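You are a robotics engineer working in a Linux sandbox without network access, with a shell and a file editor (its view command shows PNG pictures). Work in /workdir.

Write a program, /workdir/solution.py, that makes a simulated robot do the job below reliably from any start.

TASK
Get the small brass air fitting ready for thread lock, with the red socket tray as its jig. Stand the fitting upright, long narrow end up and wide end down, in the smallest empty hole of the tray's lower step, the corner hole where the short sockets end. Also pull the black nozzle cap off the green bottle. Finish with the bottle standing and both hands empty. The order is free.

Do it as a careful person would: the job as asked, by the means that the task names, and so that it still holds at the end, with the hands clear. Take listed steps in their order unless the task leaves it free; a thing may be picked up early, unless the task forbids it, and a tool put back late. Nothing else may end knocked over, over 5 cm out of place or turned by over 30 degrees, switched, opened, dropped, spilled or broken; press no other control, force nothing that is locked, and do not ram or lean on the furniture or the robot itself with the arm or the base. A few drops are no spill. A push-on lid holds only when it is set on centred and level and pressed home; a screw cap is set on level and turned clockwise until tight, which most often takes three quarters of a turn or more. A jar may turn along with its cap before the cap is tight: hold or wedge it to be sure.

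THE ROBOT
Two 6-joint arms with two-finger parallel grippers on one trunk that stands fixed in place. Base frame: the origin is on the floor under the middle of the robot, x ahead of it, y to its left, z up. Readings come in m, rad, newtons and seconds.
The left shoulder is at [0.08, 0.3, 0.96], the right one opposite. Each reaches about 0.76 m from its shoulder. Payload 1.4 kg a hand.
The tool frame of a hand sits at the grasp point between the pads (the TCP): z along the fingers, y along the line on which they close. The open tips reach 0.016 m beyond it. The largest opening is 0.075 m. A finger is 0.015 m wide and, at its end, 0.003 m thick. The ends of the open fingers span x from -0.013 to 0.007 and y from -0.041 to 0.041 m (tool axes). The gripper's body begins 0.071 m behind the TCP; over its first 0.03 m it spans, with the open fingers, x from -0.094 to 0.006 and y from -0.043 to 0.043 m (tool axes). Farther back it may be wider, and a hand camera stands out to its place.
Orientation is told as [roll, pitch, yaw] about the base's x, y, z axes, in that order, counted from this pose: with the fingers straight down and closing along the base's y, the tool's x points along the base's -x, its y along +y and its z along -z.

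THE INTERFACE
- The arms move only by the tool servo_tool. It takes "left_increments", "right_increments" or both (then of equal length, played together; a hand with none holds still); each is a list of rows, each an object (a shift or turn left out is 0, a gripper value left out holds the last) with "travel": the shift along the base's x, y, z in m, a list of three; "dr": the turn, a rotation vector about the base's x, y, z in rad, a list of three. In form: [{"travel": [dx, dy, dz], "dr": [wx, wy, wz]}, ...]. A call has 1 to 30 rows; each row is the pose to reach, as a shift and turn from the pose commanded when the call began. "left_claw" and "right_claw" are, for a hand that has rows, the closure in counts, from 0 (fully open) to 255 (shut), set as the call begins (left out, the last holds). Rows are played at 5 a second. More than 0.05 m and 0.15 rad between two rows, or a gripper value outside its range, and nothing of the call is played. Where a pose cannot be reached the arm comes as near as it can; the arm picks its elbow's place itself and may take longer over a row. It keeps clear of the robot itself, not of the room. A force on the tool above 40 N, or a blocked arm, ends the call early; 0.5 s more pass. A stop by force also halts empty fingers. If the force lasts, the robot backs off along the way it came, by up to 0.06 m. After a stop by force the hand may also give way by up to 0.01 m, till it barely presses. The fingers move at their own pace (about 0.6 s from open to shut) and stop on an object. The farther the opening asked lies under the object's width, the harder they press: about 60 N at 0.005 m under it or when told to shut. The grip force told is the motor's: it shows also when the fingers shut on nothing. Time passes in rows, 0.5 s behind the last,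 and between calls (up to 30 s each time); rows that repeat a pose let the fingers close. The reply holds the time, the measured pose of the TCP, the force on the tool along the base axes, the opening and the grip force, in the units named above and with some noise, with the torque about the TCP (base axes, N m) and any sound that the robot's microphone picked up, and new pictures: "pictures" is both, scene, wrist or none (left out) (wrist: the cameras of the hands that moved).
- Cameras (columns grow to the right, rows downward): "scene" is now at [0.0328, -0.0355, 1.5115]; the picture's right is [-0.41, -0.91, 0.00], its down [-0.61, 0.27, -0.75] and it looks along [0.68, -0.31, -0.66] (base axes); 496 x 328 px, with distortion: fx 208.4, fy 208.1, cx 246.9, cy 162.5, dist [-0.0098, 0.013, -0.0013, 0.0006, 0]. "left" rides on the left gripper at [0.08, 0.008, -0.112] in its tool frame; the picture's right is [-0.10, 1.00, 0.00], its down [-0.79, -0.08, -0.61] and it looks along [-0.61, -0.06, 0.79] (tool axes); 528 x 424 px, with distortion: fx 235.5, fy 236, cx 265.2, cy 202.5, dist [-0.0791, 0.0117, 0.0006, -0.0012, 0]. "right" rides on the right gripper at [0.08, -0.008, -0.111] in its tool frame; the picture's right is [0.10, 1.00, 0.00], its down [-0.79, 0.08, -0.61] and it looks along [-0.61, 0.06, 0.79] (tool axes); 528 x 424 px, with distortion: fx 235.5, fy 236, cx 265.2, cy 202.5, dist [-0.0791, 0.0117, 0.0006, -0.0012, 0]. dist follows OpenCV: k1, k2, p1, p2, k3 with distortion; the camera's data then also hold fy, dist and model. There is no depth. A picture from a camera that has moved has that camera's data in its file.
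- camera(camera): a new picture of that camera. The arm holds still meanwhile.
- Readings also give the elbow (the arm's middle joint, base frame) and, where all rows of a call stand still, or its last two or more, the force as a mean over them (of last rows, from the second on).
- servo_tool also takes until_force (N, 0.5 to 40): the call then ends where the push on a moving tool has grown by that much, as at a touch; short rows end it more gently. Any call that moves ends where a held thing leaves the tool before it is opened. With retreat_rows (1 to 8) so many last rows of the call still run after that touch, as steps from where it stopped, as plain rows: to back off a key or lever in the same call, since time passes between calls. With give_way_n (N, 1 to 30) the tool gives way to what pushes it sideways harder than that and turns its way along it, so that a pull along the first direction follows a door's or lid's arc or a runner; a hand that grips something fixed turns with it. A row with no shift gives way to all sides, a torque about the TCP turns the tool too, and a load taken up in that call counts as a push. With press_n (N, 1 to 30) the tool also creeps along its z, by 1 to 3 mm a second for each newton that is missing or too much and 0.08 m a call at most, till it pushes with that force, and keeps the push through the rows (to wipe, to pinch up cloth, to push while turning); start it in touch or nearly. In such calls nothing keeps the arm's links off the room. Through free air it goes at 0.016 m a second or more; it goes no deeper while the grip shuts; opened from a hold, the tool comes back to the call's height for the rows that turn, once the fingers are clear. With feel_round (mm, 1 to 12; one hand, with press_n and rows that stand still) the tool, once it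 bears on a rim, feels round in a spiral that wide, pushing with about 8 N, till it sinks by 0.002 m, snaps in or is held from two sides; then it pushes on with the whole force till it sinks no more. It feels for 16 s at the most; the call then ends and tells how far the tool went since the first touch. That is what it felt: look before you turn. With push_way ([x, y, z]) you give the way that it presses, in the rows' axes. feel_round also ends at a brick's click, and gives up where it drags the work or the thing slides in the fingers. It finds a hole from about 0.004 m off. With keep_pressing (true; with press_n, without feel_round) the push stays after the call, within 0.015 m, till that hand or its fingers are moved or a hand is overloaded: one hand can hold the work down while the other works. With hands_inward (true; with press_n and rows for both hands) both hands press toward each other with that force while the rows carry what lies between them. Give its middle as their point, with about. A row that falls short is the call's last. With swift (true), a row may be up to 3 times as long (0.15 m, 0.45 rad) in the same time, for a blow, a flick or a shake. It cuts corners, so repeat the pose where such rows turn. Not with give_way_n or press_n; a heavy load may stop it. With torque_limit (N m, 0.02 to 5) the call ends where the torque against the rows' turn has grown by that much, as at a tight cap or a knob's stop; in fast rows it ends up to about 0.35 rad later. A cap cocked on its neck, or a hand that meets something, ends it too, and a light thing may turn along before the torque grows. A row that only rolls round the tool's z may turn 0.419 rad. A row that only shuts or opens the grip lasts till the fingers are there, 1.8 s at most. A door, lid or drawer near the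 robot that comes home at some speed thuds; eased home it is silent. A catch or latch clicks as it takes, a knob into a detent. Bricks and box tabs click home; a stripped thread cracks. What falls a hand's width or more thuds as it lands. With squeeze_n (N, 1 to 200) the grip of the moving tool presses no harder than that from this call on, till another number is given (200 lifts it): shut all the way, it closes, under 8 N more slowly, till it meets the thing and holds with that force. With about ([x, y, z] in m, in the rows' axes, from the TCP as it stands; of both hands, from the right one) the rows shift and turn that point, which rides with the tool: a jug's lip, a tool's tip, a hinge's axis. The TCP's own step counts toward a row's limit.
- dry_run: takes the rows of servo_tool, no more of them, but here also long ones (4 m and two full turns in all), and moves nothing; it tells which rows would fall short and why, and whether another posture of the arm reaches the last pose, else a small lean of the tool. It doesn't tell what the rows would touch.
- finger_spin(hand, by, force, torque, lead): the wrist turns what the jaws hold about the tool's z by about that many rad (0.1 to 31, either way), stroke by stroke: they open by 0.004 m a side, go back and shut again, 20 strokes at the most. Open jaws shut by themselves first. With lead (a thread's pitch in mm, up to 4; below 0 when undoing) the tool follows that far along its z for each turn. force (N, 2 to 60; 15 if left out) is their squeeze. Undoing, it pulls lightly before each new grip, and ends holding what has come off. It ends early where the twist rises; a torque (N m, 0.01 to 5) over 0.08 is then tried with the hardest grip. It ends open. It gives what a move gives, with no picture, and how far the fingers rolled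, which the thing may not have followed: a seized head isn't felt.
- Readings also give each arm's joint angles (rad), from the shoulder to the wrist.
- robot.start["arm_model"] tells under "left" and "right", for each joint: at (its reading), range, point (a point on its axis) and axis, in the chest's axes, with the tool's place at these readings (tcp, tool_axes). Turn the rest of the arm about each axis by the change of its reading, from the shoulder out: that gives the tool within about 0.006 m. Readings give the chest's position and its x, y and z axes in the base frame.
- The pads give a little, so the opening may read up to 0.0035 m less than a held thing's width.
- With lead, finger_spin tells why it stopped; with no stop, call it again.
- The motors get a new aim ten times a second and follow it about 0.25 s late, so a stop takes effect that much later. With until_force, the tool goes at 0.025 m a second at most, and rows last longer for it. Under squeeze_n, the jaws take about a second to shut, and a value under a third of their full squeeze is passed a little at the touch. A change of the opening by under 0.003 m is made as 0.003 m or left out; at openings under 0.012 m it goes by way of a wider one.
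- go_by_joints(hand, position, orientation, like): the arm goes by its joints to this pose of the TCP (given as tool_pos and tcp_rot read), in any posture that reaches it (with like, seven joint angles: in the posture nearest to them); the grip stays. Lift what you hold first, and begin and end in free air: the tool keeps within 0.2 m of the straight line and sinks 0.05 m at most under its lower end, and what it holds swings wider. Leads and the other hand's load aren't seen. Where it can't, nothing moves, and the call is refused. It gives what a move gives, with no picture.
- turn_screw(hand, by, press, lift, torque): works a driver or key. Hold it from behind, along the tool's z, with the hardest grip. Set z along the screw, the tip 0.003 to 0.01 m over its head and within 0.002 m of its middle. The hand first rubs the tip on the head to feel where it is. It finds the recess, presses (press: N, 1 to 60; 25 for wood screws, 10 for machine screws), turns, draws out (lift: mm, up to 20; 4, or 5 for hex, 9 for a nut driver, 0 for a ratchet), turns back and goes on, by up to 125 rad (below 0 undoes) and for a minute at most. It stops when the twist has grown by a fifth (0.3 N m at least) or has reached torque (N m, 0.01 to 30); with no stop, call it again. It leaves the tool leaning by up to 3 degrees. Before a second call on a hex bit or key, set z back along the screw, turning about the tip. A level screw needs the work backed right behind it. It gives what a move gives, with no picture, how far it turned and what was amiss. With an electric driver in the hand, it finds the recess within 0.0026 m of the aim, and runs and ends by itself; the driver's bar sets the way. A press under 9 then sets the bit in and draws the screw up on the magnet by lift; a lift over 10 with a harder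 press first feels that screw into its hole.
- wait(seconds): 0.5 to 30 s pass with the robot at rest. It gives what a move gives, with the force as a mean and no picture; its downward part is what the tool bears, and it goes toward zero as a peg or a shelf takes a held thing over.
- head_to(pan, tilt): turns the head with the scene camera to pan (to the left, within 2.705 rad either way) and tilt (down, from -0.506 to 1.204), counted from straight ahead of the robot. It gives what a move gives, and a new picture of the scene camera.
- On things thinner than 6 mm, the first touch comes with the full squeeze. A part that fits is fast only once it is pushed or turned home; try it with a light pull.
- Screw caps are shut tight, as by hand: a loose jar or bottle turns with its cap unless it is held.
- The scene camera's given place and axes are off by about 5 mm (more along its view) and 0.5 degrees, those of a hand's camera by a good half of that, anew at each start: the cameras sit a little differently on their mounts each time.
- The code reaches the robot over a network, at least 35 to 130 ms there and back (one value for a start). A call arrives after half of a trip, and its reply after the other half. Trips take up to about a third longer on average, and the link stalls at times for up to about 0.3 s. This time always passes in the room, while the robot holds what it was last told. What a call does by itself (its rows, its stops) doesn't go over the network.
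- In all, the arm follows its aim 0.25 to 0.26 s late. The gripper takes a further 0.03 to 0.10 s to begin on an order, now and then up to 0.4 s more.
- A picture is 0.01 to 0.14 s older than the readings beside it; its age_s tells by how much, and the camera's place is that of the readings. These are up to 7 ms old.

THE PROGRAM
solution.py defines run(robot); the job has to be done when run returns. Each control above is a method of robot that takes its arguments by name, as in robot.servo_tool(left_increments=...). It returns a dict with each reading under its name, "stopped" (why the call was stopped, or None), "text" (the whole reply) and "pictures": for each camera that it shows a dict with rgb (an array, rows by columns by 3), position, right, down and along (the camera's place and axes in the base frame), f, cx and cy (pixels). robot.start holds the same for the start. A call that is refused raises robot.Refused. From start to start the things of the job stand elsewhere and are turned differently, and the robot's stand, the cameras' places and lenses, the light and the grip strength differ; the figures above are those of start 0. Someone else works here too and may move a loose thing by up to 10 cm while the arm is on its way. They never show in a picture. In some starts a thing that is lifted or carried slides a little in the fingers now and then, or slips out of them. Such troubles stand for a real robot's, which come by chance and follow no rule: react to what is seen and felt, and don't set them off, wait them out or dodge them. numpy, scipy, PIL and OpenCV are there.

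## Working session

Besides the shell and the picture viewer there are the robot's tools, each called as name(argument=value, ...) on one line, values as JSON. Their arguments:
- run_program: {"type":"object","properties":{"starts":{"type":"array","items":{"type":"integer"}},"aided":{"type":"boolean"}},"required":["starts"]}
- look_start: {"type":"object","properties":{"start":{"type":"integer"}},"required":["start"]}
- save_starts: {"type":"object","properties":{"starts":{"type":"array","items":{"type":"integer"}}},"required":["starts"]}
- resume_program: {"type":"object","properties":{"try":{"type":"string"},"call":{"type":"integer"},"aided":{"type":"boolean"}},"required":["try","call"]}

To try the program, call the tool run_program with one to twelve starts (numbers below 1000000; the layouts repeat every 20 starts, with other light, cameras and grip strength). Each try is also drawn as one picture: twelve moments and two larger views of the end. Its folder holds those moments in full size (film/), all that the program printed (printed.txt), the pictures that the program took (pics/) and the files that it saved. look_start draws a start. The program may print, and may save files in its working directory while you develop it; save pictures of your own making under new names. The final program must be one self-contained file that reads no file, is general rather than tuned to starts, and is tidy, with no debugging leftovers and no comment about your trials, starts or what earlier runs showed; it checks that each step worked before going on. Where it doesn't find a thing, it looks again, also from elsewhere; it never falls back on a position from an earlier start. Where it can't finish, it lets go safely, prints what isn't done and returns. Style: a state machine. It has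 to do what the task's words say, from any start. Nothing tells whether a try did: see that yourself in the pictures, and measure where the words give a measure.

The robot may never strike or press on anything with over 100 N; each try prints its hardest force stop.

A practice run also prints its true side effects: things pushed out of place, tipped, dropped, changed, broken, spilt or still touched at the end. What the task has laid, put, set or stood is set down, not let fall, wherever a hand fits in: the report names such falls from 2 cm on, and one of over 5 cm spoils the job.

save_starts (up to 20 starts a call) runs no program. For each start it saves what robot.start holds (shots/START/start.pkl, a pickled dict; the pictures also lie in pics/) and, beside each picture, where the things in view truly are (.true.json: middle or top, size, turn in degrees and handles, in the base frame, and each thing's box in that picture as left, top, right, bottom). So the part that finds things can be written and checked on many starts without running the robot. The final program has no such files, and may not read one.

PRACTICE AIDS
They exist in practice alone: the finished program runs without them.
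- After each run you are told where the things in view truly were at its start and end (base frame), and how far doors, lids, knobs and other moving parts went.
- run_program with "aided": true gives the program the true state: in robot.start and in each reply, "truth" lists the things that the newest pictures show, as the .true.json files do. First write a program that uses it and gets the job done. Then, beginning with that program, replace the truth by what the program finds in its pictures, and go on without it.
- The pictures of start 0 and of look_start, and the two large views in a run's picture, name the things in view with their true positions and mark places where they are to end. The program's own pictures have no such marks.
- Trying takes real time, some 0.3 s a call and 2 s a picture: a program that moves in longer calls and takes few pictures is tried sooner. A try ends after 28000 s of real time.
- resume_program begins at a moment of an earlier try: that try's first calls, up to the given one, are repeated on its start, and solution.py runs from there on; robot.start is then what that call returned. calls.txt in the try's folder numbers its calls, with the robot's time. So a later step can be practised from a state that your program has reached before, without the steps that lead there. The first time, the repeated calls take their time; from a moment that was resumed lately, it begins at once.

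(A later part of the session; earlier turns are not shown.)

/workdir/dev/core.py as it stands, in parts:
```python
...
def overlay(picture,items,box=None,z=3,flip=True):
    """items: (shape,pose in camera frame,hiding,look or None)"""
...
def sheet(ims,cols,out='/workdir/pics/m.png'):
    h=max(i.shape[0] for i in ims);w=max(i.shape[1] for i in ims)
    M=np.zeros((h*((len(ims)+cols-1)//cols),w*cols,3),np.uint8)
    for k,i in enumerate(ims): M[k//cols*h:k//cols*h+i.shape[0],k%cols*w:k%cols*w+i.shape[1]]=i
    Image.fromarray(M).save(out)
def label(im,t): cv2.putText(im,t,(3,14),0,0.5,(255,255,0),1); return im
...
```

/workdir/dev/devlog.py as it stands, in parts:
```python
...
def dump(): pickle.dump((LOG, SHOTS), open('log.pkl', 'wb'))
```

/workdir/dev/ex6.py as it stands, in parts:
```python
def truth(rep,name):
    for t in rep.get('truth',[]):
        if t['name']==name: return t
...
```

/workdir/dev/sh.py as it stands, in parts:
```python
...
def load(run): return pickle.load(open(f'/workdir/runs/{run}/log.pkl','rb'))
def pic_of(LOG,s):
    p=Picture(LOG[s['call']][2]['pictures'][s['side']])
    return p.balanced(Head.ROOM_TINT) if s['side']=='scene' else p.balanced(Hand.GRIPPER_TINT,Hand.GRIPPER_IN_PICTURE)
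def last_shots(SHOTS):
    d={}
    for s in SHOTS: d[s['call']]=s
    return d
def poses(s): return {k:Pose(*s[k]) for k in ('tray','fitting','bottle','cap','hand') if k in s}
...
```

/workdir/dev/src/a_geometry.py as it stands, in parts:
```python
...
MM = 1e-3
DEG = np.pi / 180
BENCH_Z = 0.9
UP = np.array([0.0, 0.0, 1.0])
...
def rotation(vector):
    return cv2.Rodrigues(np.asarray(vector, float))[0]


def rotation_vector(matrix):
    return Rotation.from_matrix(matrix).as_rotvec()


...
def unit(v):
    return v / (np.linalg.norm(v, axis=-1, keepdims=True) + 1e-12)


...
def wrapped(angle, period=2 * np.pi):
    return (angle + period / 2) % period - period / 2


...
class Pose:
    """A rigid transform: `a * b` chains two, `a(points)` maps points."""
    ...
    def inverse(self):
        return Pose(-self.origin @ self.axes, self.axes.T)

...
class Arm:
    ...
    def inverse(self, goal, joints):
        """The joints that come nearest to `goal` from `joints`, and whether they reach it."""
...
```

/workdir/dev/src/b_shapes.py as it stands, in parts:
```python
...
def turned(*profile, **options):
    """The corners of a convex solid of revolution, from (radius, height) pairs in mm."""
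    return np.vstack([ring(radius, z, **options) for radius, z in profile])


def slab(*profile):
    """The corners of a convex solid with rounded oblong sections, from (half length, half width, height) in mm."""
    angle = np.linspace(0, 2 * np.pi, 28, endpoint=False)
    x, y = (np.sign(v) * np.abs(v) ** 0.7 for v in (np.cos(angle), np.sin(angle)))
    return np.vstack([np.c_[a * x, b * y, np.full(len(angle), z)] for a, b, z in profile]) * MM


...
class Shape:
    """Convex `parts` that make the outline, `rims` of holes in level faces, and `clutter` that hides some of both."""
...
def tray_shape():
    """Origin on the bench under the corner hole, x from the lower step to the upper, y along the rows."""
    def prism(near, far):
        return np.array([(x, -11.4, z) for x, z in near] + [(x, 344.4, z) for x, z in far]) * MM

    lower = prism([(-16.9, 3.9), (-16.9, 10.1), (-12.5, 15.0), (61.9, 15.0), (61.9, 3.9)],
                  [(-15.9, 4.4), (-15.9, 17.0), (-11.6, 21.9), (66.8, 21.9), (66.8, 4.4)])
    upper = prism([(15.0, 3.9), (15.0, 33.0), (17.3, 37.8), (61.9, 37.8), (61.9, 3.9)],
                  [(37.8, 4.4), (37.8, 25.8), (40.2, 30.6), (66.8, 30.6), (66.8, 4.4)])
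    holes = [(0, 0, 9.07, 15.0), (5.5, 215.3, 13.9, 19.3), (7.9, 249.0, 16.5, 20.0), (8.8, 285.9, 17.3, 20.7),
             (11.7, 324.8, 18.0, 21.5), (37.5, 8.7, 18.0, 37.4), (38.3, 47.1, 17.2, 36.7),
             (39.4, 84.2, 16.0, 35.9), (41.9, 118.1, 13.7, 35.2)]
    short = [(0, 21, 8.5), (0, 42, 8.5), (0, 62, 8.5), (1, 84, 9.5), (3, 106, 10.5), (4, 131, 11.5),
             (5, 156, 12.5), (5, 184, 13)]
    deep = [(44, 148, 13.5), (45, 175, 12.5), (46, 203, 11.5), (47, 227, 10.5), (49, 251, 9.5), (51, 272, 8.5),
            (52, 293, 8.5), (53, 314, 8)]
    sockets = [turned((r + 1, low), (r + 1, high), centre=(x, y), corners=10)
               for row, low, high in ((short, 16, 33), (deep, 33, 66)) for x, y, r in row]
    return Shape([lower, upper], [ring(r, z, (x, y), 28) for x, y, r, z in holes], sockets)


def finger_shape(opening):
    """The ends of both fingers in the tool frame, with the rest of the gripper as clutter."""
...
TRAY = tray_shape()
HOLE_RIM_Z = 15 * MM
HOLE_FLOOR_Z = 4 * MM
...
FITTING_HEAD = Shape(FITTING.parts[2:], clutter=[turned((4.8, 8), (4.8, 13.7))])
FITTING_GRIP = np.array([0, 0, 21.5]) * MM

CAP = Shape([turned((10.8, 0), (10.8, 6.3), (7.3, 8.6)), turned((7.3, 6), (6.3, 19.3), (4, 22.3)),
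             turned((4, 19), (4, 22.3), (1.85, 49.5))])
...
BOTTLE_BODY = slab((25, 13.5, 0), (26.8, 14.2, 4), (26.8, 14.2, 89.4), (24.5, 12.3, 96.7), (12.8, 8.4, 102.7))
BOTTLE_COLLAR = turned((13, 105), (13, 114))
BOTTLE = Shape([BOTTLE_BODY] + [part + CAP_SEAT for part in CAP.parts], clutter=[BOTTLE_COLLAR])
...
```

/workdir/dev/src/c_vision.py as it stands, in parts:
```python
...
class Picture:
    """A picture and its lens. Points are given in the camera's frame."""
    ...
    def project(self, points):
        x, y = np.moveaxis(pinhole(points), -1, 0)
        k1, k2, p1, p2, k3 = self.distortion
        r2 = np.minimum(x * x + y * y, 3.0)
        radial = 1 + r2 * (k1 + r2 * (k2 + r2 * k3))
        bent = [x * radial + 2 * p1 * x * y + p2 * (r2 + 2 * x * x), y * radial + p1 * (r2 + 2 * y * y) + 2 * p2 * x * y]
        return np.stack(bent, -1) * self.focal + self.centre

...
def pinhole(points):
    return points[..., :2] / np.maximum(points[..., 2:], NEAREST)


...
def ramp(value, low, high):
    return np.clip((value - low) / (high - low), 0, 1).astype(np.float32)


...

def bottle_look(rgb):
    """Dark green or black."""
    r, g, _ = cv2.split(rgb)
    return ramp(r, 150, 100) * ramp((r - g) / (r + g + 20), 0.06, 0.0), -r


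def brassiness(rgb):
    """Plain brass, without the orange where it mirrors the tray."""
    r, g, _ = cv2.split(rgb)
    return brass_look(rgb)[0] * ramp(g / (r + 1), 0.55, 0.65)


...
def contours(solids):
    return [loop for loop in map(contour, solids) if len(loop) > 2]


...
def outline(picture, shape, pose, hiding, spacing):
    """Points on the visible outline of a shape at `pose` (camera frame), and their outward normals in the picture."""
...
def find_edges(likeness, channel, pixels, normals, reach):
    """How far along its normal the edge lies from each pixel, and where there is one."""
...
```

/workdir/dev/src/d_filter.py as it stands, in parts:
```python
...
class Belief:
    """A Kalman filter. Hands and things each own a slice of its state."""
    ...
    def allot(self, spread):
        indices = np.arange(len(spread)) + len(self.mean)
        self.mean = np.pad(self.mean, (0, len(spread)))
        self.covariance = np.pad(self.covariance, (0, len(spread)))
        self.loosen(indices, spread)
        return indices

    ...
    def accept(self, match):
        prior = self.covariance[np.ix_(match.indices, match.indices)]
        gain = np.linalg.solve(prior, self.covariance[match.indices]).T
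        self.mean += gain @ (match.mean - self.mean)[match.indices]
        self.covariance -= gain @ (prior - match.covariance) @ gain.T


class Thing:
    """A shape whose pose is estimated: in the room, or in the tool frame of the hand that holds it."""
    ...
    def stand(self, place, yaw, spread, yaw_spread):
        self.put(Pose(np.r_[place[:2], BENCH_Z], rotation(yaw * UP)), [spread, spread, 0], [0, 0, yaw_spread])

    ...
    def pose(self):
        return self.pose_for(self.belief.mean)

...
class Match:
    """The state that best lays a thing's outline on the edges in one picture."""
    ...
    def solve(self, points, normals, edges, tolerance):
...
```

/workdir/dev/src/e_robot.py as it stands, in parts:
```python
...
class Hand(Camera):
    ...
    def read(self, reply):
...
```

```bash
cd /workdir/dev; python3 - <<'E'
import re
p='src/b_shapes.py'; s=open(p).read()
old=s[s.index('    def prism(near, far):'):s.index('    short = [')]
new='''    def prism(near, far):
        return np.array([(x, -11.7, z) for x, z in near] + [(x, 347.1, z) for x, z in far]) * MM

    lower = prism([(-17.2, 4.8), (-17.2, 10.8), (-12.5, 15.7), (61.3, 15.7), (61.3, 4.8)],
                  [(-16.3, 4.8), (-16.3, 17.5), (-12.6, 22.3), (70.3, 22.3), (70.3, 4.8)])
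    upper = prism([(15.0, 4.8), (15.0, 34.0), (18.6, 39.3), (61.3, 39.3), (61.3, 4.8)],
                  [(37.6, 4.8), (37.6, 27.9), (41.4, 31.6), (70.3, 31.6), (70.3, 4.8)])
    holes = [(0, 0, 9.1, 15.7), (3.6, 215.5, 13.3, 20.1), (7.7, 251.3, 16.8, 20.5), (8.0, 287.4, 17.2, 21.5),
             (11.7, 326.5, 18.0, 22.0), (37.3, 8.2, 17.5, 38.5), (39.4, 48.5, 16.7, 37.1),
             (40.3, 85.7, 15.8, 36.3), (42.5, 119.3, 13.6, 36.0)]
'''
s=s.replace(old,new)
old=s[s.index('HOLE_RIM_Z = '):s.index('FITTING_GRIP =')]
new='''HOLE_RIM_Z = 16.5 * MM
HOLE_FLOOR_Z = 4 * MM

FITTING = Shape([turned((7.87, 0), (7.87, 8.9), corners=6),
                 turned((4.8, 8), (4.8, 13.6), (3.3, 16.4)),
                 turned((3.3, 16.0), (4.95, 18.6), (5.1, 21.9), (4.55, 24.7), (3.7, 26.9))])
FITTING_BASE = Shape(FITTING.parts[:2], clutter=FITTING.parts[2:])
FITTING_HEAD = Shape(FITTING.parts[2:], clutter=FITTING.parts[1:2])
'''
s=s.replace(old,new); open(p,'w').write(s)
E
cat > bl.py <<'E'
from sh import *
import os
class Cam:
    def __init__(s,b,sh,tu): s.indices=b.allot(np.r_[[sh]*3,[tu]*3])
    def eye_for(s,mean,pic): a,b=mean[s.indices].reshape(2,3); return s.pose*Pose(a,rotation(b))
def data(runs):
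    D=[]
    for run in runs:
        LOG,SHOTS=load(run); k=0
        for c,s in last_shots(SHOTS).items():
            rep=LOG[c][2]; f=truth(rep,'thread lock bottle'); h=truth(LOG[0][2],'red tray front row 1/4 hole') or truth(rep,'red tray front row 1/4 hole')
            if s['name']!='bottle' or not f or not h or s['shapes']['bottle'] or 'tray' not in s or f['tilt']: continue
            k+=1
            if k>13: break
            P=poses(s); cen=rotation(15*DEG*UP)@(np.array(f['centre'])-np.array(h['top'])); cen[2]=BENCH_Z
            cam=Pose([0,0,BENCH_Z-0.0007])*P['tray'].inverse(); hid=[]
            if 'hand' in P: fs=finger_shape(s['opening']); hid=[(cam*P['hand'])(p) for p in fs.parts+fs.clutter]
            pic=pic_of(LOG,s); pic.rgb=np.uint8(np.clip(pic.rgb,0,255))
            D.append(dict(pic=pic,cam=cam,hid=hid,cen=cen,yaw=(f['yaw']+15)*DEG,side=s['side'],tag=f'{run.split("start")[1]} {c}',run=run))
    return D
def getD():
    if os.path.exists('/tmp/bD.pkl'): D=pickle.load(open('/tmp/bD.pkl','rb'))
    else:
        D=data(['010_start10']+sorted(os.path.basename(x) for x in glob.glob('../runs/011*')))
        for d in D: d['pic']=dict(d['pic'].__dict__,read_pose=None); d['cam']=(d['cam'].origin,d['cam'].axes)
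        pickle.dump(D,open('/tmp/bD.pkl','wb'))
    for d in D:
        p=Picture.__new__(Picture); p.__dict__.update(d['pic']); p.rgb=np.float32(p.rgb); d['pic']=p; d['cam']=Pose(*d['cam'])
        d['dist']=np.linalg.norm(d['cam'].origin-d['cen']-[0,0,.08])
    return D
def trial(D,look,shape=None,noise=1):
    rng=np.random.default_rng(0); R=[]
    for d in D:
        b=Belief(); head=d['side']=='scene'; c=Cam(b,1*MM,0.2*DEG); c.pose=d['cam']; t=Thing(b,shape or BOTTLE,look,1.5 if head else 3)
        t.stand(d['cen']+noise*rng.normal(size=3)*5*MM,d['yaw']+noise*rng.normal()*10*DEG,10*MM,15*DEG)
        m=Match(c,d['pic'],t,d['hid']); b.accept(m); d['fit']=(c.eye_for(b.mean,None).inverse(),t.pose)
        R.append((m.support,np.linalg.norm(t.pose.origin-d['cen'])*1e3,abs(wrapped(t.yaw-d['yaw'],np.pi))/DEG,m.count))
    R=np.array(R); dist=np.array([d['dist'] for d in D])
    for nm,k in (('head',dist>.5),('far',(dist<.5)&(dist>.23)),('near',dist<.23)):
        print(f'   {nm} n{k.sum()} sup min/10%/med',np.percentile(R[k,0],[0,10,50]).round(2),'err med/90/max',np.percentile(R[k,1],[50,90,100]).round(1),'yaw',np.percentile(R[k,2],[50,90,100]).round(0))
    return R
def mk(a,b_,c,rmax=(190,150),gr=(0.06,0.0)):
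    def look(rgb):
        r,g,b=cv2.split(rgb)
        return ramp(r,*rmax)*ramp((r-g)/(r+g+20),*gr),cv2.merge([a*(g-r),b_*(g-b),c*r])
    return look
if __name__=='__main__':
    D=getD(); print(len(D)); print('old'); trial(D,bottle_look)
    for p in ((1,1,1),(3,1.5,.6),(3,1.5,.3),(2,1,.5),(4,2,1)): print(p); trial(D,mk(*p))
E
time python3 bl.py
```

```text
169
old
   head n30 sup min/10%/med [0.51 0.59 0.78] err med/90/max [2.  3.3 5.3] yaw [ 2.  7. 15.]
   far n45 sup min/10%/med [0.48 0.52 0.74] err med/90/max [ 2.5  6.6 25.3] yaw [ 1. 10. 21.]
   near n94 sup min/10%/med [0.08 0.25 0.75] err med/90/max [ 2.3 15.8 44.8] yaw [ 2. 15. 37.]
(1, 1, 1)
   head n30 sup min/10%/med [0.66 0.71 0.84] err med/90/max [2.  2.9 3.5] yaw [ 1.  7. 15.]
   far n45 sup min/10%/med [0.13 0.62 0.82] err med/90/max [ 2.9  6.9 31.7] yaw [ 1. 11. 21.]
   near n94 sup min/10%/med [0.07 0.19 0.55] err med/90/max [ 4.5 35.5 60.1] yaw [ 3. 30. 60.]
(3, 1.5, 0.6)
   head n30 sup min/10%/med [0.73 0.74 0.88] err med/90/max [2.1 3.2 3.7] yaw [ 3.  6. 14.]
   far n45 sup min/10%/med [0.15 0.59 0.87] err med/90/max [ 3.   6.7 29.3] yaw [ 1.  9. 20.]
   near n94 sup min/10%/med [0.07 0.17 0.58] err med/90/max [ 5.1 34.7 60. ] yaw [ 2. 28. 62.]
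(3, 1.5, 0.3)
   head n30 sup min/10%/med [0.65 0.71 0.82] err med/90/max [2.  3.2 5.1] yaw [ 3.  8. 14.]
   far n45 sup min/10%/med [0.17 0.71 0.83] err med/90/max [2.7 6.2 9.2] yaw [1. 2. 5.]
   near n94 sup min/10%/med [0.05 0.14 0.5 ] err med/90/max [ 3.9 33.2 57.6] yaw [ 2. 26. 64.]
(2, 1, 0.5)
   head n30 sup min/10%/med [0.73 0.75 0.89] err med/90/max [2.  3.1 3.7] yaw [ 3.  6. 14.]
   far n45 sup min/10%/med [0.13 0.62 0.84] err med/90/max [ 3.1  6.7 13.5] yaw [ 1.  7. 20.]
   near n94 sup min/10%/med [0.05 0.14 0.49] err med/90/max [ 4.7 34.2 60.5] yaw [ 2. 31. 62.]
(4, 2, 1)
   head n30 sup min/10%/med [0.73 0.75 0.89] err med/90/max [2.  3.3 3.7] yaw [ 3.  6. 14.]
   far n45 sup min/10%/med [0.16 0.61 0.87] err med/90/max [ 3.   6.7 31.5] yaw [ 1. 11. 20.]
   near n94 sup min/10%/med [0.13 0.21 0.61] err med/90/max [ 5.3 35.1 57.4] yaw [ 3. 34. 53.]
real	0m40.962s
user	0m39.973s
sys	0m1.155s
```

```bash
cd /workdir/dev; cat > bl2.py <<'E'
from bl import *
D=getD()
print('old'); R0=trial(D,bottle_look,noise=.25)
for p in ((3,1.5,.3),(3,1.5,.6)):
    print(p); R=trial(D,mk(*p),noise=.25)
ims=[]; 
for i in np.argsort(R[:,0]-R0[:,0])[:24:2]:
    d=D[i]; p=d['fit'][0]*d['fit'][1]; c=d['pic'].project(p([0,0,.1])); 
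    ims.append(label(overlay(d['pic'],[(BOTTLE,p,contours(map(d['fit'][0],d['hid'])),mk(3,1.5,.6))],(c[0]-95,c[1]-120,c[0]+95,c[1]+120),2),d['tag']+f' {R[i,0]:.2f} {R0[i,0]:.2f}'))
sheet(ims,4)
E
python3 bl2.py
```

```text
old
   head n30 sup min/10%/med [0.36 0.58 0.78] err med/90/max [ 1.9  3.1 15. ] yaw [1. 4. 8.]
   far n45 sup min/10%/med [0.46 0.57 0.75] err med/90/max [ 2.5  6.4 25.4] yaw [ 1.  9. 21.]
   near n94 sup min/10%/med [0.09 0.29 0.76] err med/90/max [ 2.3 12.3 45.9] yaw [ 2.  8. 33.]
(3, 1.5, 0.3)
   head n30 sup min/10%/med [0.61 0.71 0.83] err med/90/max [1.5 3.2 4.4] yaw [2. 6. 8.]
   far n45 sup min/10%/med [0.16 0.7  0.83] err med/90/max [ 2.8  6.  14. ] yaw [ 1.  2. 11.]
   near n94 sup min/10%/med [0.04 0.1  0.5 ] err med/90/max [ 3.3 32.4 44. ] yaw [ 2. 19. 54.]
(3, 1.5, 0.6)
   head n30 sup min/10%/med [0.7  0.73 0.89] err med/90/max [1.8 3.1 3.6] yaw [2. 4. 7.]
   far n45 sup min/10%/med [0.14 0.58 0.86] err med/90/max [ 3.   6.6 29.3] yaw [ 1. 10. 20.]
   near n94 sup min/10%/med [0.03 0.16 0.59] err med/90/max [ 4.3 33.5 54.4] yaw [ 2. 28. 52.]
```

View /workdir/pics/m.png

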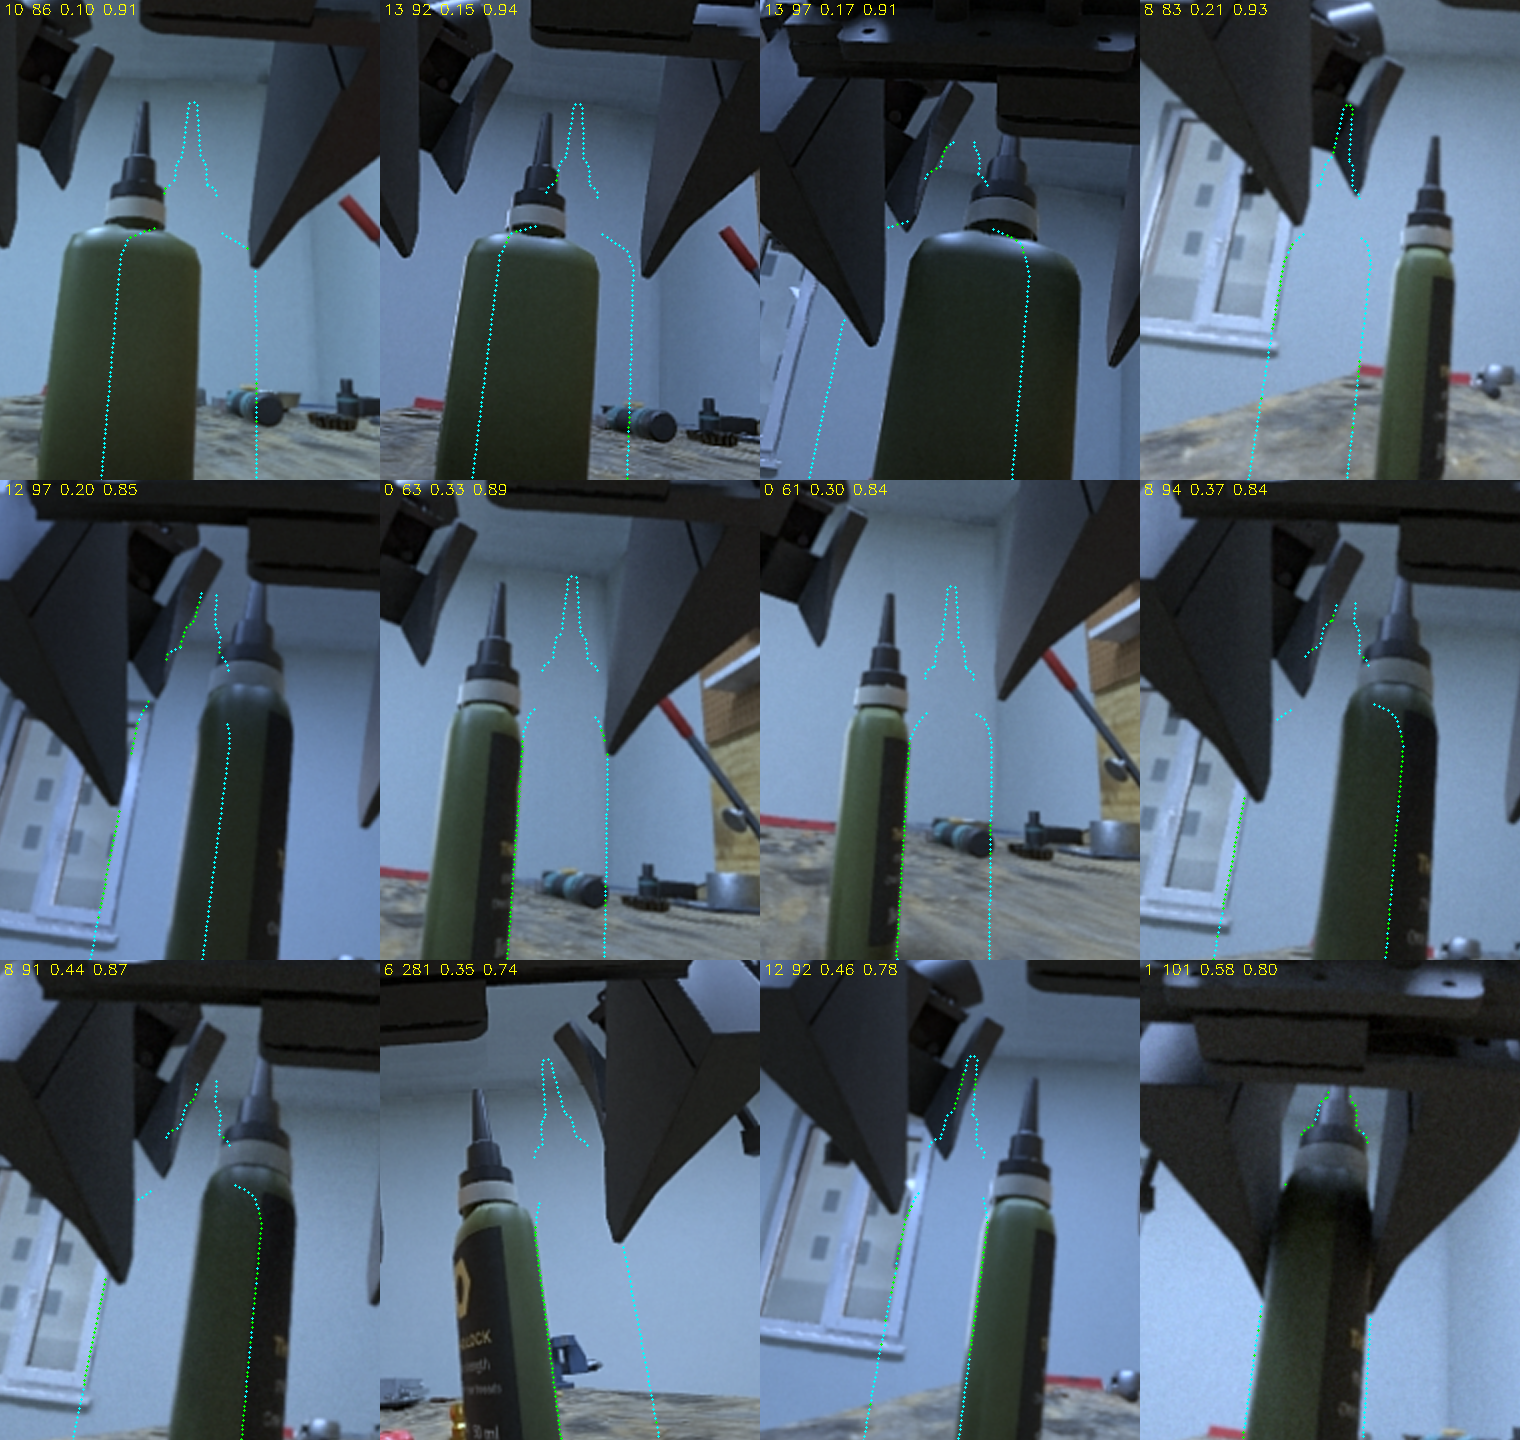

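```bash
cd /workdir/dev; cat > bl2.py <<'E'
from bl import *
D=getD()
def mk2(a,b_,c,dk=(110,70)):
    def look(rgb):
        r,g,b=cv2.split(rgb)
        return ramp((r-g)/(r+g+20),0.06,0.0)*np.maximum(ramp((g-b)/(g+20),0.05,0.2),ramp(np.maximum(g,b),*dk)),cv2.merge([a*(g-r),b_*(g-b),c*r])
    return look
for p in ((3,1.5,.6,(110,70)),(3,1.5,.6,(130,90)),(3,1.5,.3,(130,90)),(2,1,.7,(130,90))):
    print(p); R=trial(D,mk2(*p),noise=.5)
ims=[]; 
for i in np.argsort(R[:,0])[:24:2]:
    d=D[i]; p=d['fit'][0]*d['fit'][1]; c=d['pic'].project(p([0,0,.1])); 
    ims.append(label(overlay(d['pic'],[(BOTTLE,p,contours(map(d['fit'][0],d['hid'])),mk2(2,1,.7,(130,90)))],(c[0]-95,c[1]-120,c[0]+95,c[1]+120),1.6),d['tag']+f' {R[i,0]:.2f}'))
sheet(ims,6)
E
python3 bl2.py
```

```text
(3, 1.5, 0.6, (110, 70))
   head n30 sup min/10%/med [0.71 0.73 0.85] err med/90/max [2.  3.2 3.5] yaw [2. 4. 8.]
   far n45 sup min/10%/med [0.5  0.74 0.87] err med/90/max [2.9 4.9 9. ] yaw [ 1.  3. 21.]
   near n94 sup min/10%/med [0.11 0.46 0.7 ] err med/90/max [ 2.6  5.9 49.1] yaw [ 1.  4. 38.]
(3, 1.5, 0.6, (130, 90))
   head n30 sup min/10%/med [0.71 0.73 0.87] err med/90/max [1.9 3.2 3.6] yaw [2. 4. 8.]
   far n45 sup min/10%/med [0.52 0.74 0.87] err med/90/max [2.9 4.9 8.9] yaw [ 1.  3. 20.]
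   near n94 sup min/10%/med [0.09 0.38 0.72] err med/90/max [ 2.6  6.7 55.8] yaw [ 1.  7. 38.]
(3, 1.5, 0.3, (130, 90))
   head n30 sup min/10%/med [0.65 0.71 0.83] err med/90/max [1.6 3.1 4.7] yaw [ 3.  6. 10.]
   far n45 sup min/10%/med [0.65 0.72 0.83] err med/90/max [2.6 5.1 9.1] yaw [1. 2. 3.]
   near n94 sup min/10%/med [0.04 0.35 0.71] err med/90/max [ 2.3  6.5 54.7] yaw [ 1.  6. 38.]
(2, 1, 0.7, (130, 90))
   head n30 sup min/10%/med [0.72 0.73 0.85] err med/90/max [2.  2.9 3.4] yaw [2. 4. 6.]
   far n45 sup min/10%/med [0.49 0.72 0.86] err med/90/max [2.9 4.8 8.8] yaw [ 1.  2. 21.]
   near n94 sup min/10%/med [0.06 0.38 0.72] err med/90/max [ 2.5  6.8 54.9] yaw [ 1.  6. 39.]
```

View /workdir/pics/m.png

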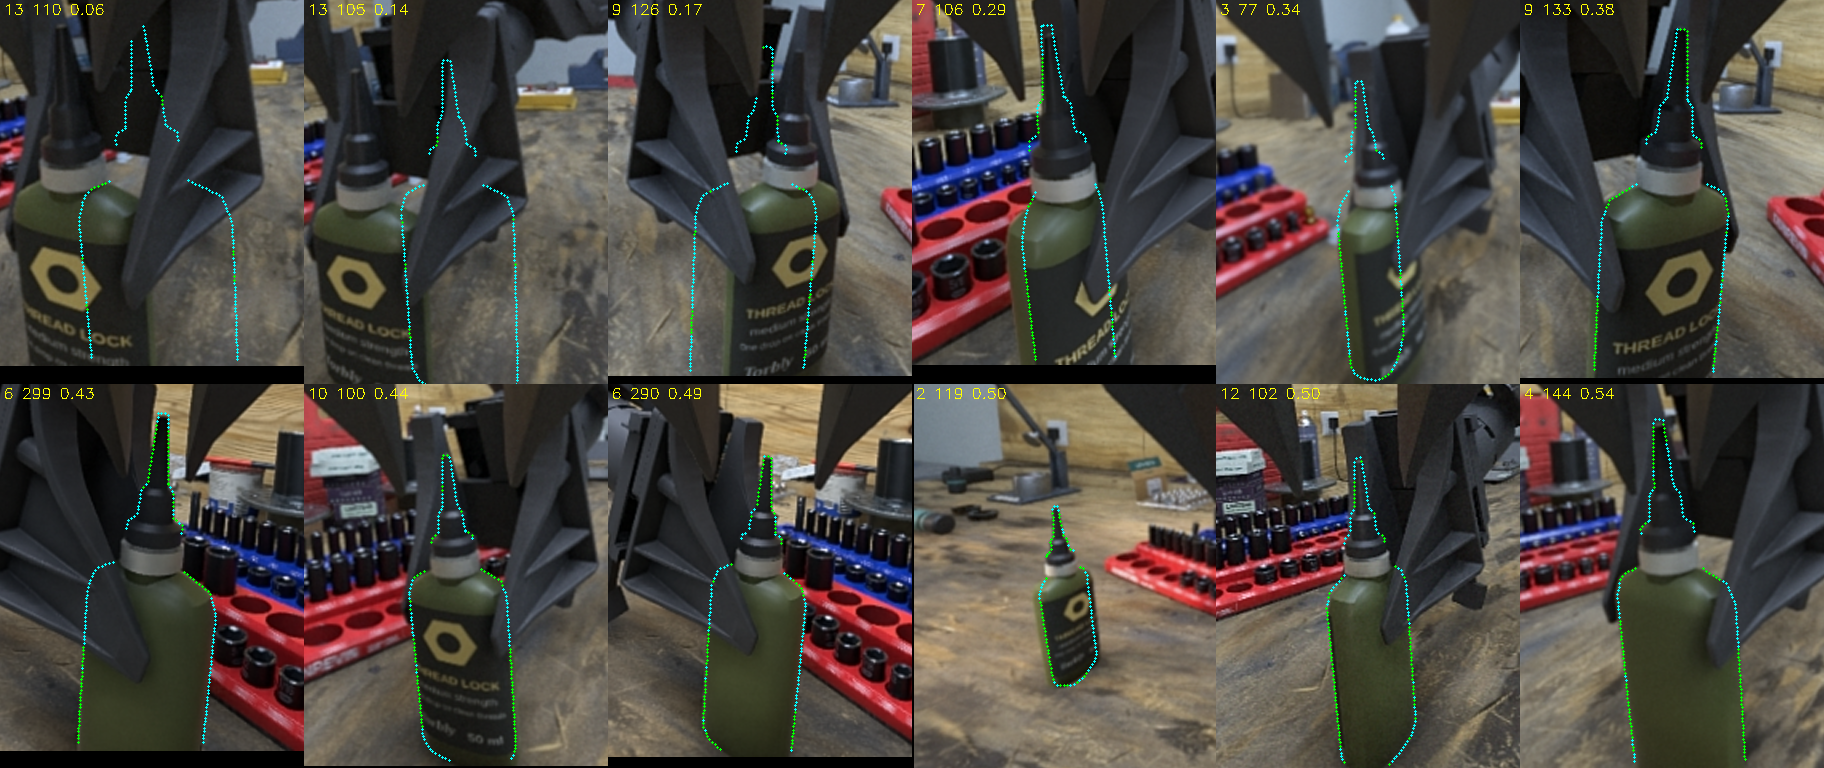

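```bash
cd /workdir/dev; python3 - <<'E'
p='src/c_vision.py'; s=open(p).read()
old=s[s.index('def bottle_look'):s.index('def brassiness')]
new='''def bottle_look(rgb):
    """Green or black. Its lit side is as bright as the bench, so the hue has to show the outline too."""
    r, g, b = cv2.split(rgb)
    green_or_dark = np.maximum(ramp((g - b) / (g + 20), 0.05, 0.2), ramp(np.maximum(g, b), 120, 80))
    return ramp((r - g) / (r + g + 20), 0.06, 0.0) * green_or_dark, cv2.merge([3 * (g - r), 1.5 * (g - b), 0.4 * r])


'''
s=s.replace(old,new); open(p,'w').write(s)
E
cat > ba3.py <<'E'
from bl import *
def undist(pic,px):
    K=np.array([[pic.focal[0],0,pic.centre[0]],[0,pic.focal[1],pic.centre[1]],[0,0,1]])
    return cv2.undistortPointsIter(px[:,None].astype(float),K,np.array(pic.distortion),None,None,(3,30,1e-9))[:,0]
def sd(loops,pin):
    d=[]
    for c in loops:
        c=pinhole(c); a=unit(np.roll(c,-1,0)-c); o=pin[:,None]-c
        d.append((o[...,0]*a[:,1]-o[...,1]*a[:,0]).max(1))
    return np.array(d).min(0)
def slabe(e,*profile):
    angle = np.linspace(0, 2 * np.pi, 28, endpoint=False)
    x, y = (np.sign(v) * np.abs(v) ** (e/10) for v in (np.cos(angle), np.sin(angle)))
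    return np.vstack([np.c_[a * x, b * y, np.full(len(angle), z)] for a, b, z in profile]) * MM
Z0=np.array([7, 25,13.5, 26.8,14.2,4, 26.8,14.2,89.4, 24.5,12.3,96.7, 12.8,8.4,102.7, 10.8,114,120.3,7.3,122.6, 6.3,133.3,4,136.3,1.85,163.5])
def shape(z): return Shape([slabe(z[0],(z[1],z[2],0),z[3:6],z[6:9],z[9:12],z[12:15]),turned((z[15],z[16]),(z[15],z[17]),(z[18],z[19])),turned((z[18],z[17]),(z[20],z[21]),(z[22],z[23])),turned((z[22],z[21]),(z[22],z[23]),(z[24],z[25]))],clutter=[BOTTLE_COLLAR])
D=[d for d in getD() if d['dist']<.5]; R=trial(D+getD()[:1],bottle_look,noise=0)[:-1]
D=[d for d,r in zip(D,R) if r[0]>.68 and r[1]<6 and (d['dist']>.23 or d['cam'].origin[2]<0.97)]; print(len(D))
for d in D:
    d['T']=d['cam'].inverse()*Pose(d['cen'],rotation(d['yaw']*UP)); rel=d['T'].inverse()*d['fit'][0]*d['fit'][1]
    d['x']=np.r_[rel.origin*1e3,rotation_vector(rel.axes)/DEG]; d['h']=contours(map(d['cam'].inverse(),d['hid']))
pp=lambda d,x:d['T']*Pose(x[:3]*MM,rotation(x[3:]*DEG))
z=Z0.copy(); B=np.zeros(1)
for reach in (4,3,2,2):
    sh=shape(z); var=[shape(z+e*.02) for e in np.eye(len(z))]; n=len(z)+1
    A=np.diag(np.r_[np.full(len(z),1/2.**2),1/.15**2]); b=-A@np.r_[z-Z0,B]; keep=[]; mad=[]; tot=0
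    for d in D:
        pic=d['pic']; T=pp(d,d['x']); Pn,N=outline(pic,sh,T,d['h'],3); px=pic.project(Pn); tot+=len(Pn)
        off,ok=find_edges(*bottle_look(pic.rgb),px,N,reach); E=undist(pic,(px+N*off[:,None])[ok])
        rf=lambda s,F:sd(contours(map(F,s.parts)),E)*pic.focal[0]
        r0=rf(sh,T); Jx=np.array([(rf(sh,pp(d,d['x']+e*.02))-r0)/.02 for e in np.eye(6)]).T
        Jz=np.c_[np.array([(rf(v,T)-r0)/.02 for v in var]).T,-np.ones(len(r0))]; r=r0-B
        w=1/(1+(r/(reach/4))**2)/1**2; mad+=list(abs(r)); sx=np.array([1.5,1.5,1,.4,.4,1.])*(1 if d['dist']>.23 else 2)
        Hx=Jx.T@(Jx*w[:,None])+np.diag(sx**-2); gx=-Jx.T@(w*r)-d['x']/sx**2; C=Jx.T@(Jz*w[:,None]); Hi=np.linalg.inv(Hx)
        A+=Jz.T@(Jz*w[:,None])-C.T@Hi@C; b+=-Jz.T@(w*r)-C.T@Hi@gx; keep.append((Hi,gx,C))
    st=np.linalg.solve(A,b); z=z+st[:-1]; B=B+st[-1:]
    for d,(Hi,gx,C) in zip(D,keep): d['x']=d['x']+Hi@(gx-C@st)
    print(reach,np.median(mad).round(3),np.sum(np.array(mad)<.8)/tot)
print(z.round(1).tolist(),B); X=np.array([d['x'] for d in D]); print(X.mean(0),X.std(0))
trial(getD(),bottle_look,shape(z),noise=.5)
E
python3 ba3.py
```

```text
   head n1 sup min/10%/med [0.78 0.78 0.78] err med/90/max [0.7 0.7 0.7] yaw [0. 0. 0.]
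   far n45 sup min/10%/med [0.6  0.74 0.86] err med/90/max [2.8 5.1 9. ] yaw [ 1.  3. 13.]
   near n94 sup min/10%/med [0.07 0.39 0.7 ] err med/90/max [ 2.3  5.9 43.4] yaw [ 1.  4. 43.]
85
4 0.45 0.6663198959687906
3 0.199 0.8184415584415584
2 0.179 0.8431576213970398
2 0.176 0.8420141893061083
[7.3, 24.2, 12.6, 27.0, 14.1, 3.4, 27.6, 14.2, 88.8, 25.0, 12.7, 96.4, 13.4, 7.1, 102.7, 11.3, 114.0, 119.9, 8.0, 122.1, 6.9, 132.8, 4.5, 135.2, 2.3, 162.8] [-0.2178]
[-0.1391 -0.1078 -0.5061 -0.0645  0.0375 -0.0682] [1.2209 1.5851 0.6403 0.1652 0.2026 0.5257]
   head n30 sup min/10%/med [0.69 0.75 0.85] err med/90/max [2.1 3.6 3.9] yaw [ 2.  5. 14.]
   far n45 sup min/10%/med [0.66 0.74 0.86] err med/90/max [2.3 3.6 6.7] yaw [1. 2. 3.]
   near n94 sup min/10%/med [0.08 0.41 0.73] err med/90/max [ 2.6  6.9 49.5] yaw [ 1.  4. 35.]
```

```bash
cd /workdir/dev; python3 - <<'E'
p='src/b_shapes.py'; s=open(p).read()
old=s[s.index('CAP = Shape('):s.index('BOTTLE_COLLAR =')]
new='''CAP = Shape([turned((11.3, 0), (11.3, 5.9), (8, 8.1)), turned((8, 5.9), (6.9, 18.8), (4.5, 21.2)),
             turned((4.5, 18.8), (4.5, 21.2), (2.3, 48.8))])
CAP_GRIP = np.array([0, 0, 32]) * MM
CAP_SEAT = np.array([0, 0, 114]) * MM
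BOTTLE_BODY = slab((24.2, 12.6, 0), (27, 14.1, 3.4), (27.6, 14.2, 88.8), (25, 12.7, 96.4), (13.4, 7.1, 102.7))
'''
s=s.replace(old,new).replace('** 0.7 for','** 0.73 for'); open(p,'w').write(s)
from sh import *
seen={}
for run in ('011_start0','011_start1','011_start6','011_start13'):
    LOG,SH=load(run); h=np.array(truth(LOG[0][2],'red tray front row 1/4 hole')['top'])
    for n,k,r in LOG:
        for t in r.get('truth',[]):
            if 'socket' in t['name'] or 'adapter' in t['name']: continue
            c=np.array(t.get('centre',t.get('top'))); seen.setdefault(t['name'],{})[run]=(np.round(rotation(15*DEG*UP)@(c-h)*1e3)[:2].tolist(),t['size'])
for k,v in seen.items(): print(k,list(v.values())[:2])
E
python3 sh.py bottle 110 130 2 4 b 011_start13:110,142 011_start5:173,222; grep -n "tray" ../runs/011_start13/trace.txt | tail -8
```

```text
66:  103 l tray ok n107 s0.81 u0.6 b0.4
68:  105 l tray ok n122 s0.84 u0.9 b0.4
70:  110 l tray ok n125 s0.81 u1.5 b0.4
74:  120 l tray ok n134 s0.77 u1.9 b0.3
75:  121 r tray ok n23 s0.77 u1.3 b-0.1
77:  124 l tray ok n213 s0.91 u3.2 b0.4
78:  126 l tray ok n64 s0.70 u1.4 b0.1
81:  142 s tray ok n66 s0.89 u0.3 b0.4Traceback (most recent call last):
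  File "<stdin>", line 17, in <module>
KeyError: 'size'
```

```bash
cd /workdir/dev; python3 - <<'E'
from sh import *
seen={}
for run in ('011_start0','011_start1','011_start6','011_start13'):
    LOG,SH=load(run); h=np.array(truth(LOG[0][2],'red tray front row 1/4 hole')['top'])
    for n,k,r in LOG:
        for t in r.get('truth',[]):
            if 'socket' in t['name'] or 'adapter' in t['name']: continue
            c=np.array(t.get('centre',t.get('top'))); seen.setdefault(t['name'],{})[run]=(np.round(rotation(15*DEG*UP)@(c-h)*1e3)[:2].tolist(),t.get('size'))
for k,v in seen.items(): print(k,list(v.values())[:2])
LOG,SH=load('011_start13'); ims=[]
for c,side in ((120,'left'),(121,'right'),(142,'scene'),(124,'left')):
    im=np.uint8(LOG[c][2]['pictures'][side]['rgb']); im=im if side=='scene' else im[::-1,::-1]
    ims.append(cv2.resize(im,None,fx=1.5,fy=1.5))
sheet(ims,2)
E
```

```text
red tray front row 1/4 hole [([0.0, 0.0], [0.018, 0.018]), ([0.0, 0.0], [0.018, 0.018])]
thread lock bottle [([-183.0, 224.0], [0.055, 0.029, 0.15]), ([-265.0, 249.0], [0.055, 0.029, 0.15])]
nozzle cap [([-155.0, 365.0], [0.023, 0.02, 0.05]), ([-165.0, 397.0], [0.023, 0.02, 0.05])]
hand ratchet [([-267.0, 854.0], [0.216, 0.032, 0.02]), ([-267.0, 854.0], [0.216, 0.032, 0.02])]
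tester hex [([29.0, -626.0], None), ([29.0, -626.0], None)]
red peak pointer [([67.0, -594.0], None), ([67.0, -594.0], None)]
brass air fitting [([-2.0, -1.0], [0.015, 0.013, 0.027]), ([-2.0, 0.0], [0.015, 0.013, 0.027])]
grease brush [([-361.0, 781.0], [0.174, 0.019, 0.007]), ([-361.0, 781.0], [0.174, 0.019, 0.007])]
hand ratchet drive square [([-291.0, 943.0], None)]
universal joint [([120.0, 301.0], [0.022, 0.022, 0.031])]
universal joint head [([121.0, 297.0], None)]
```

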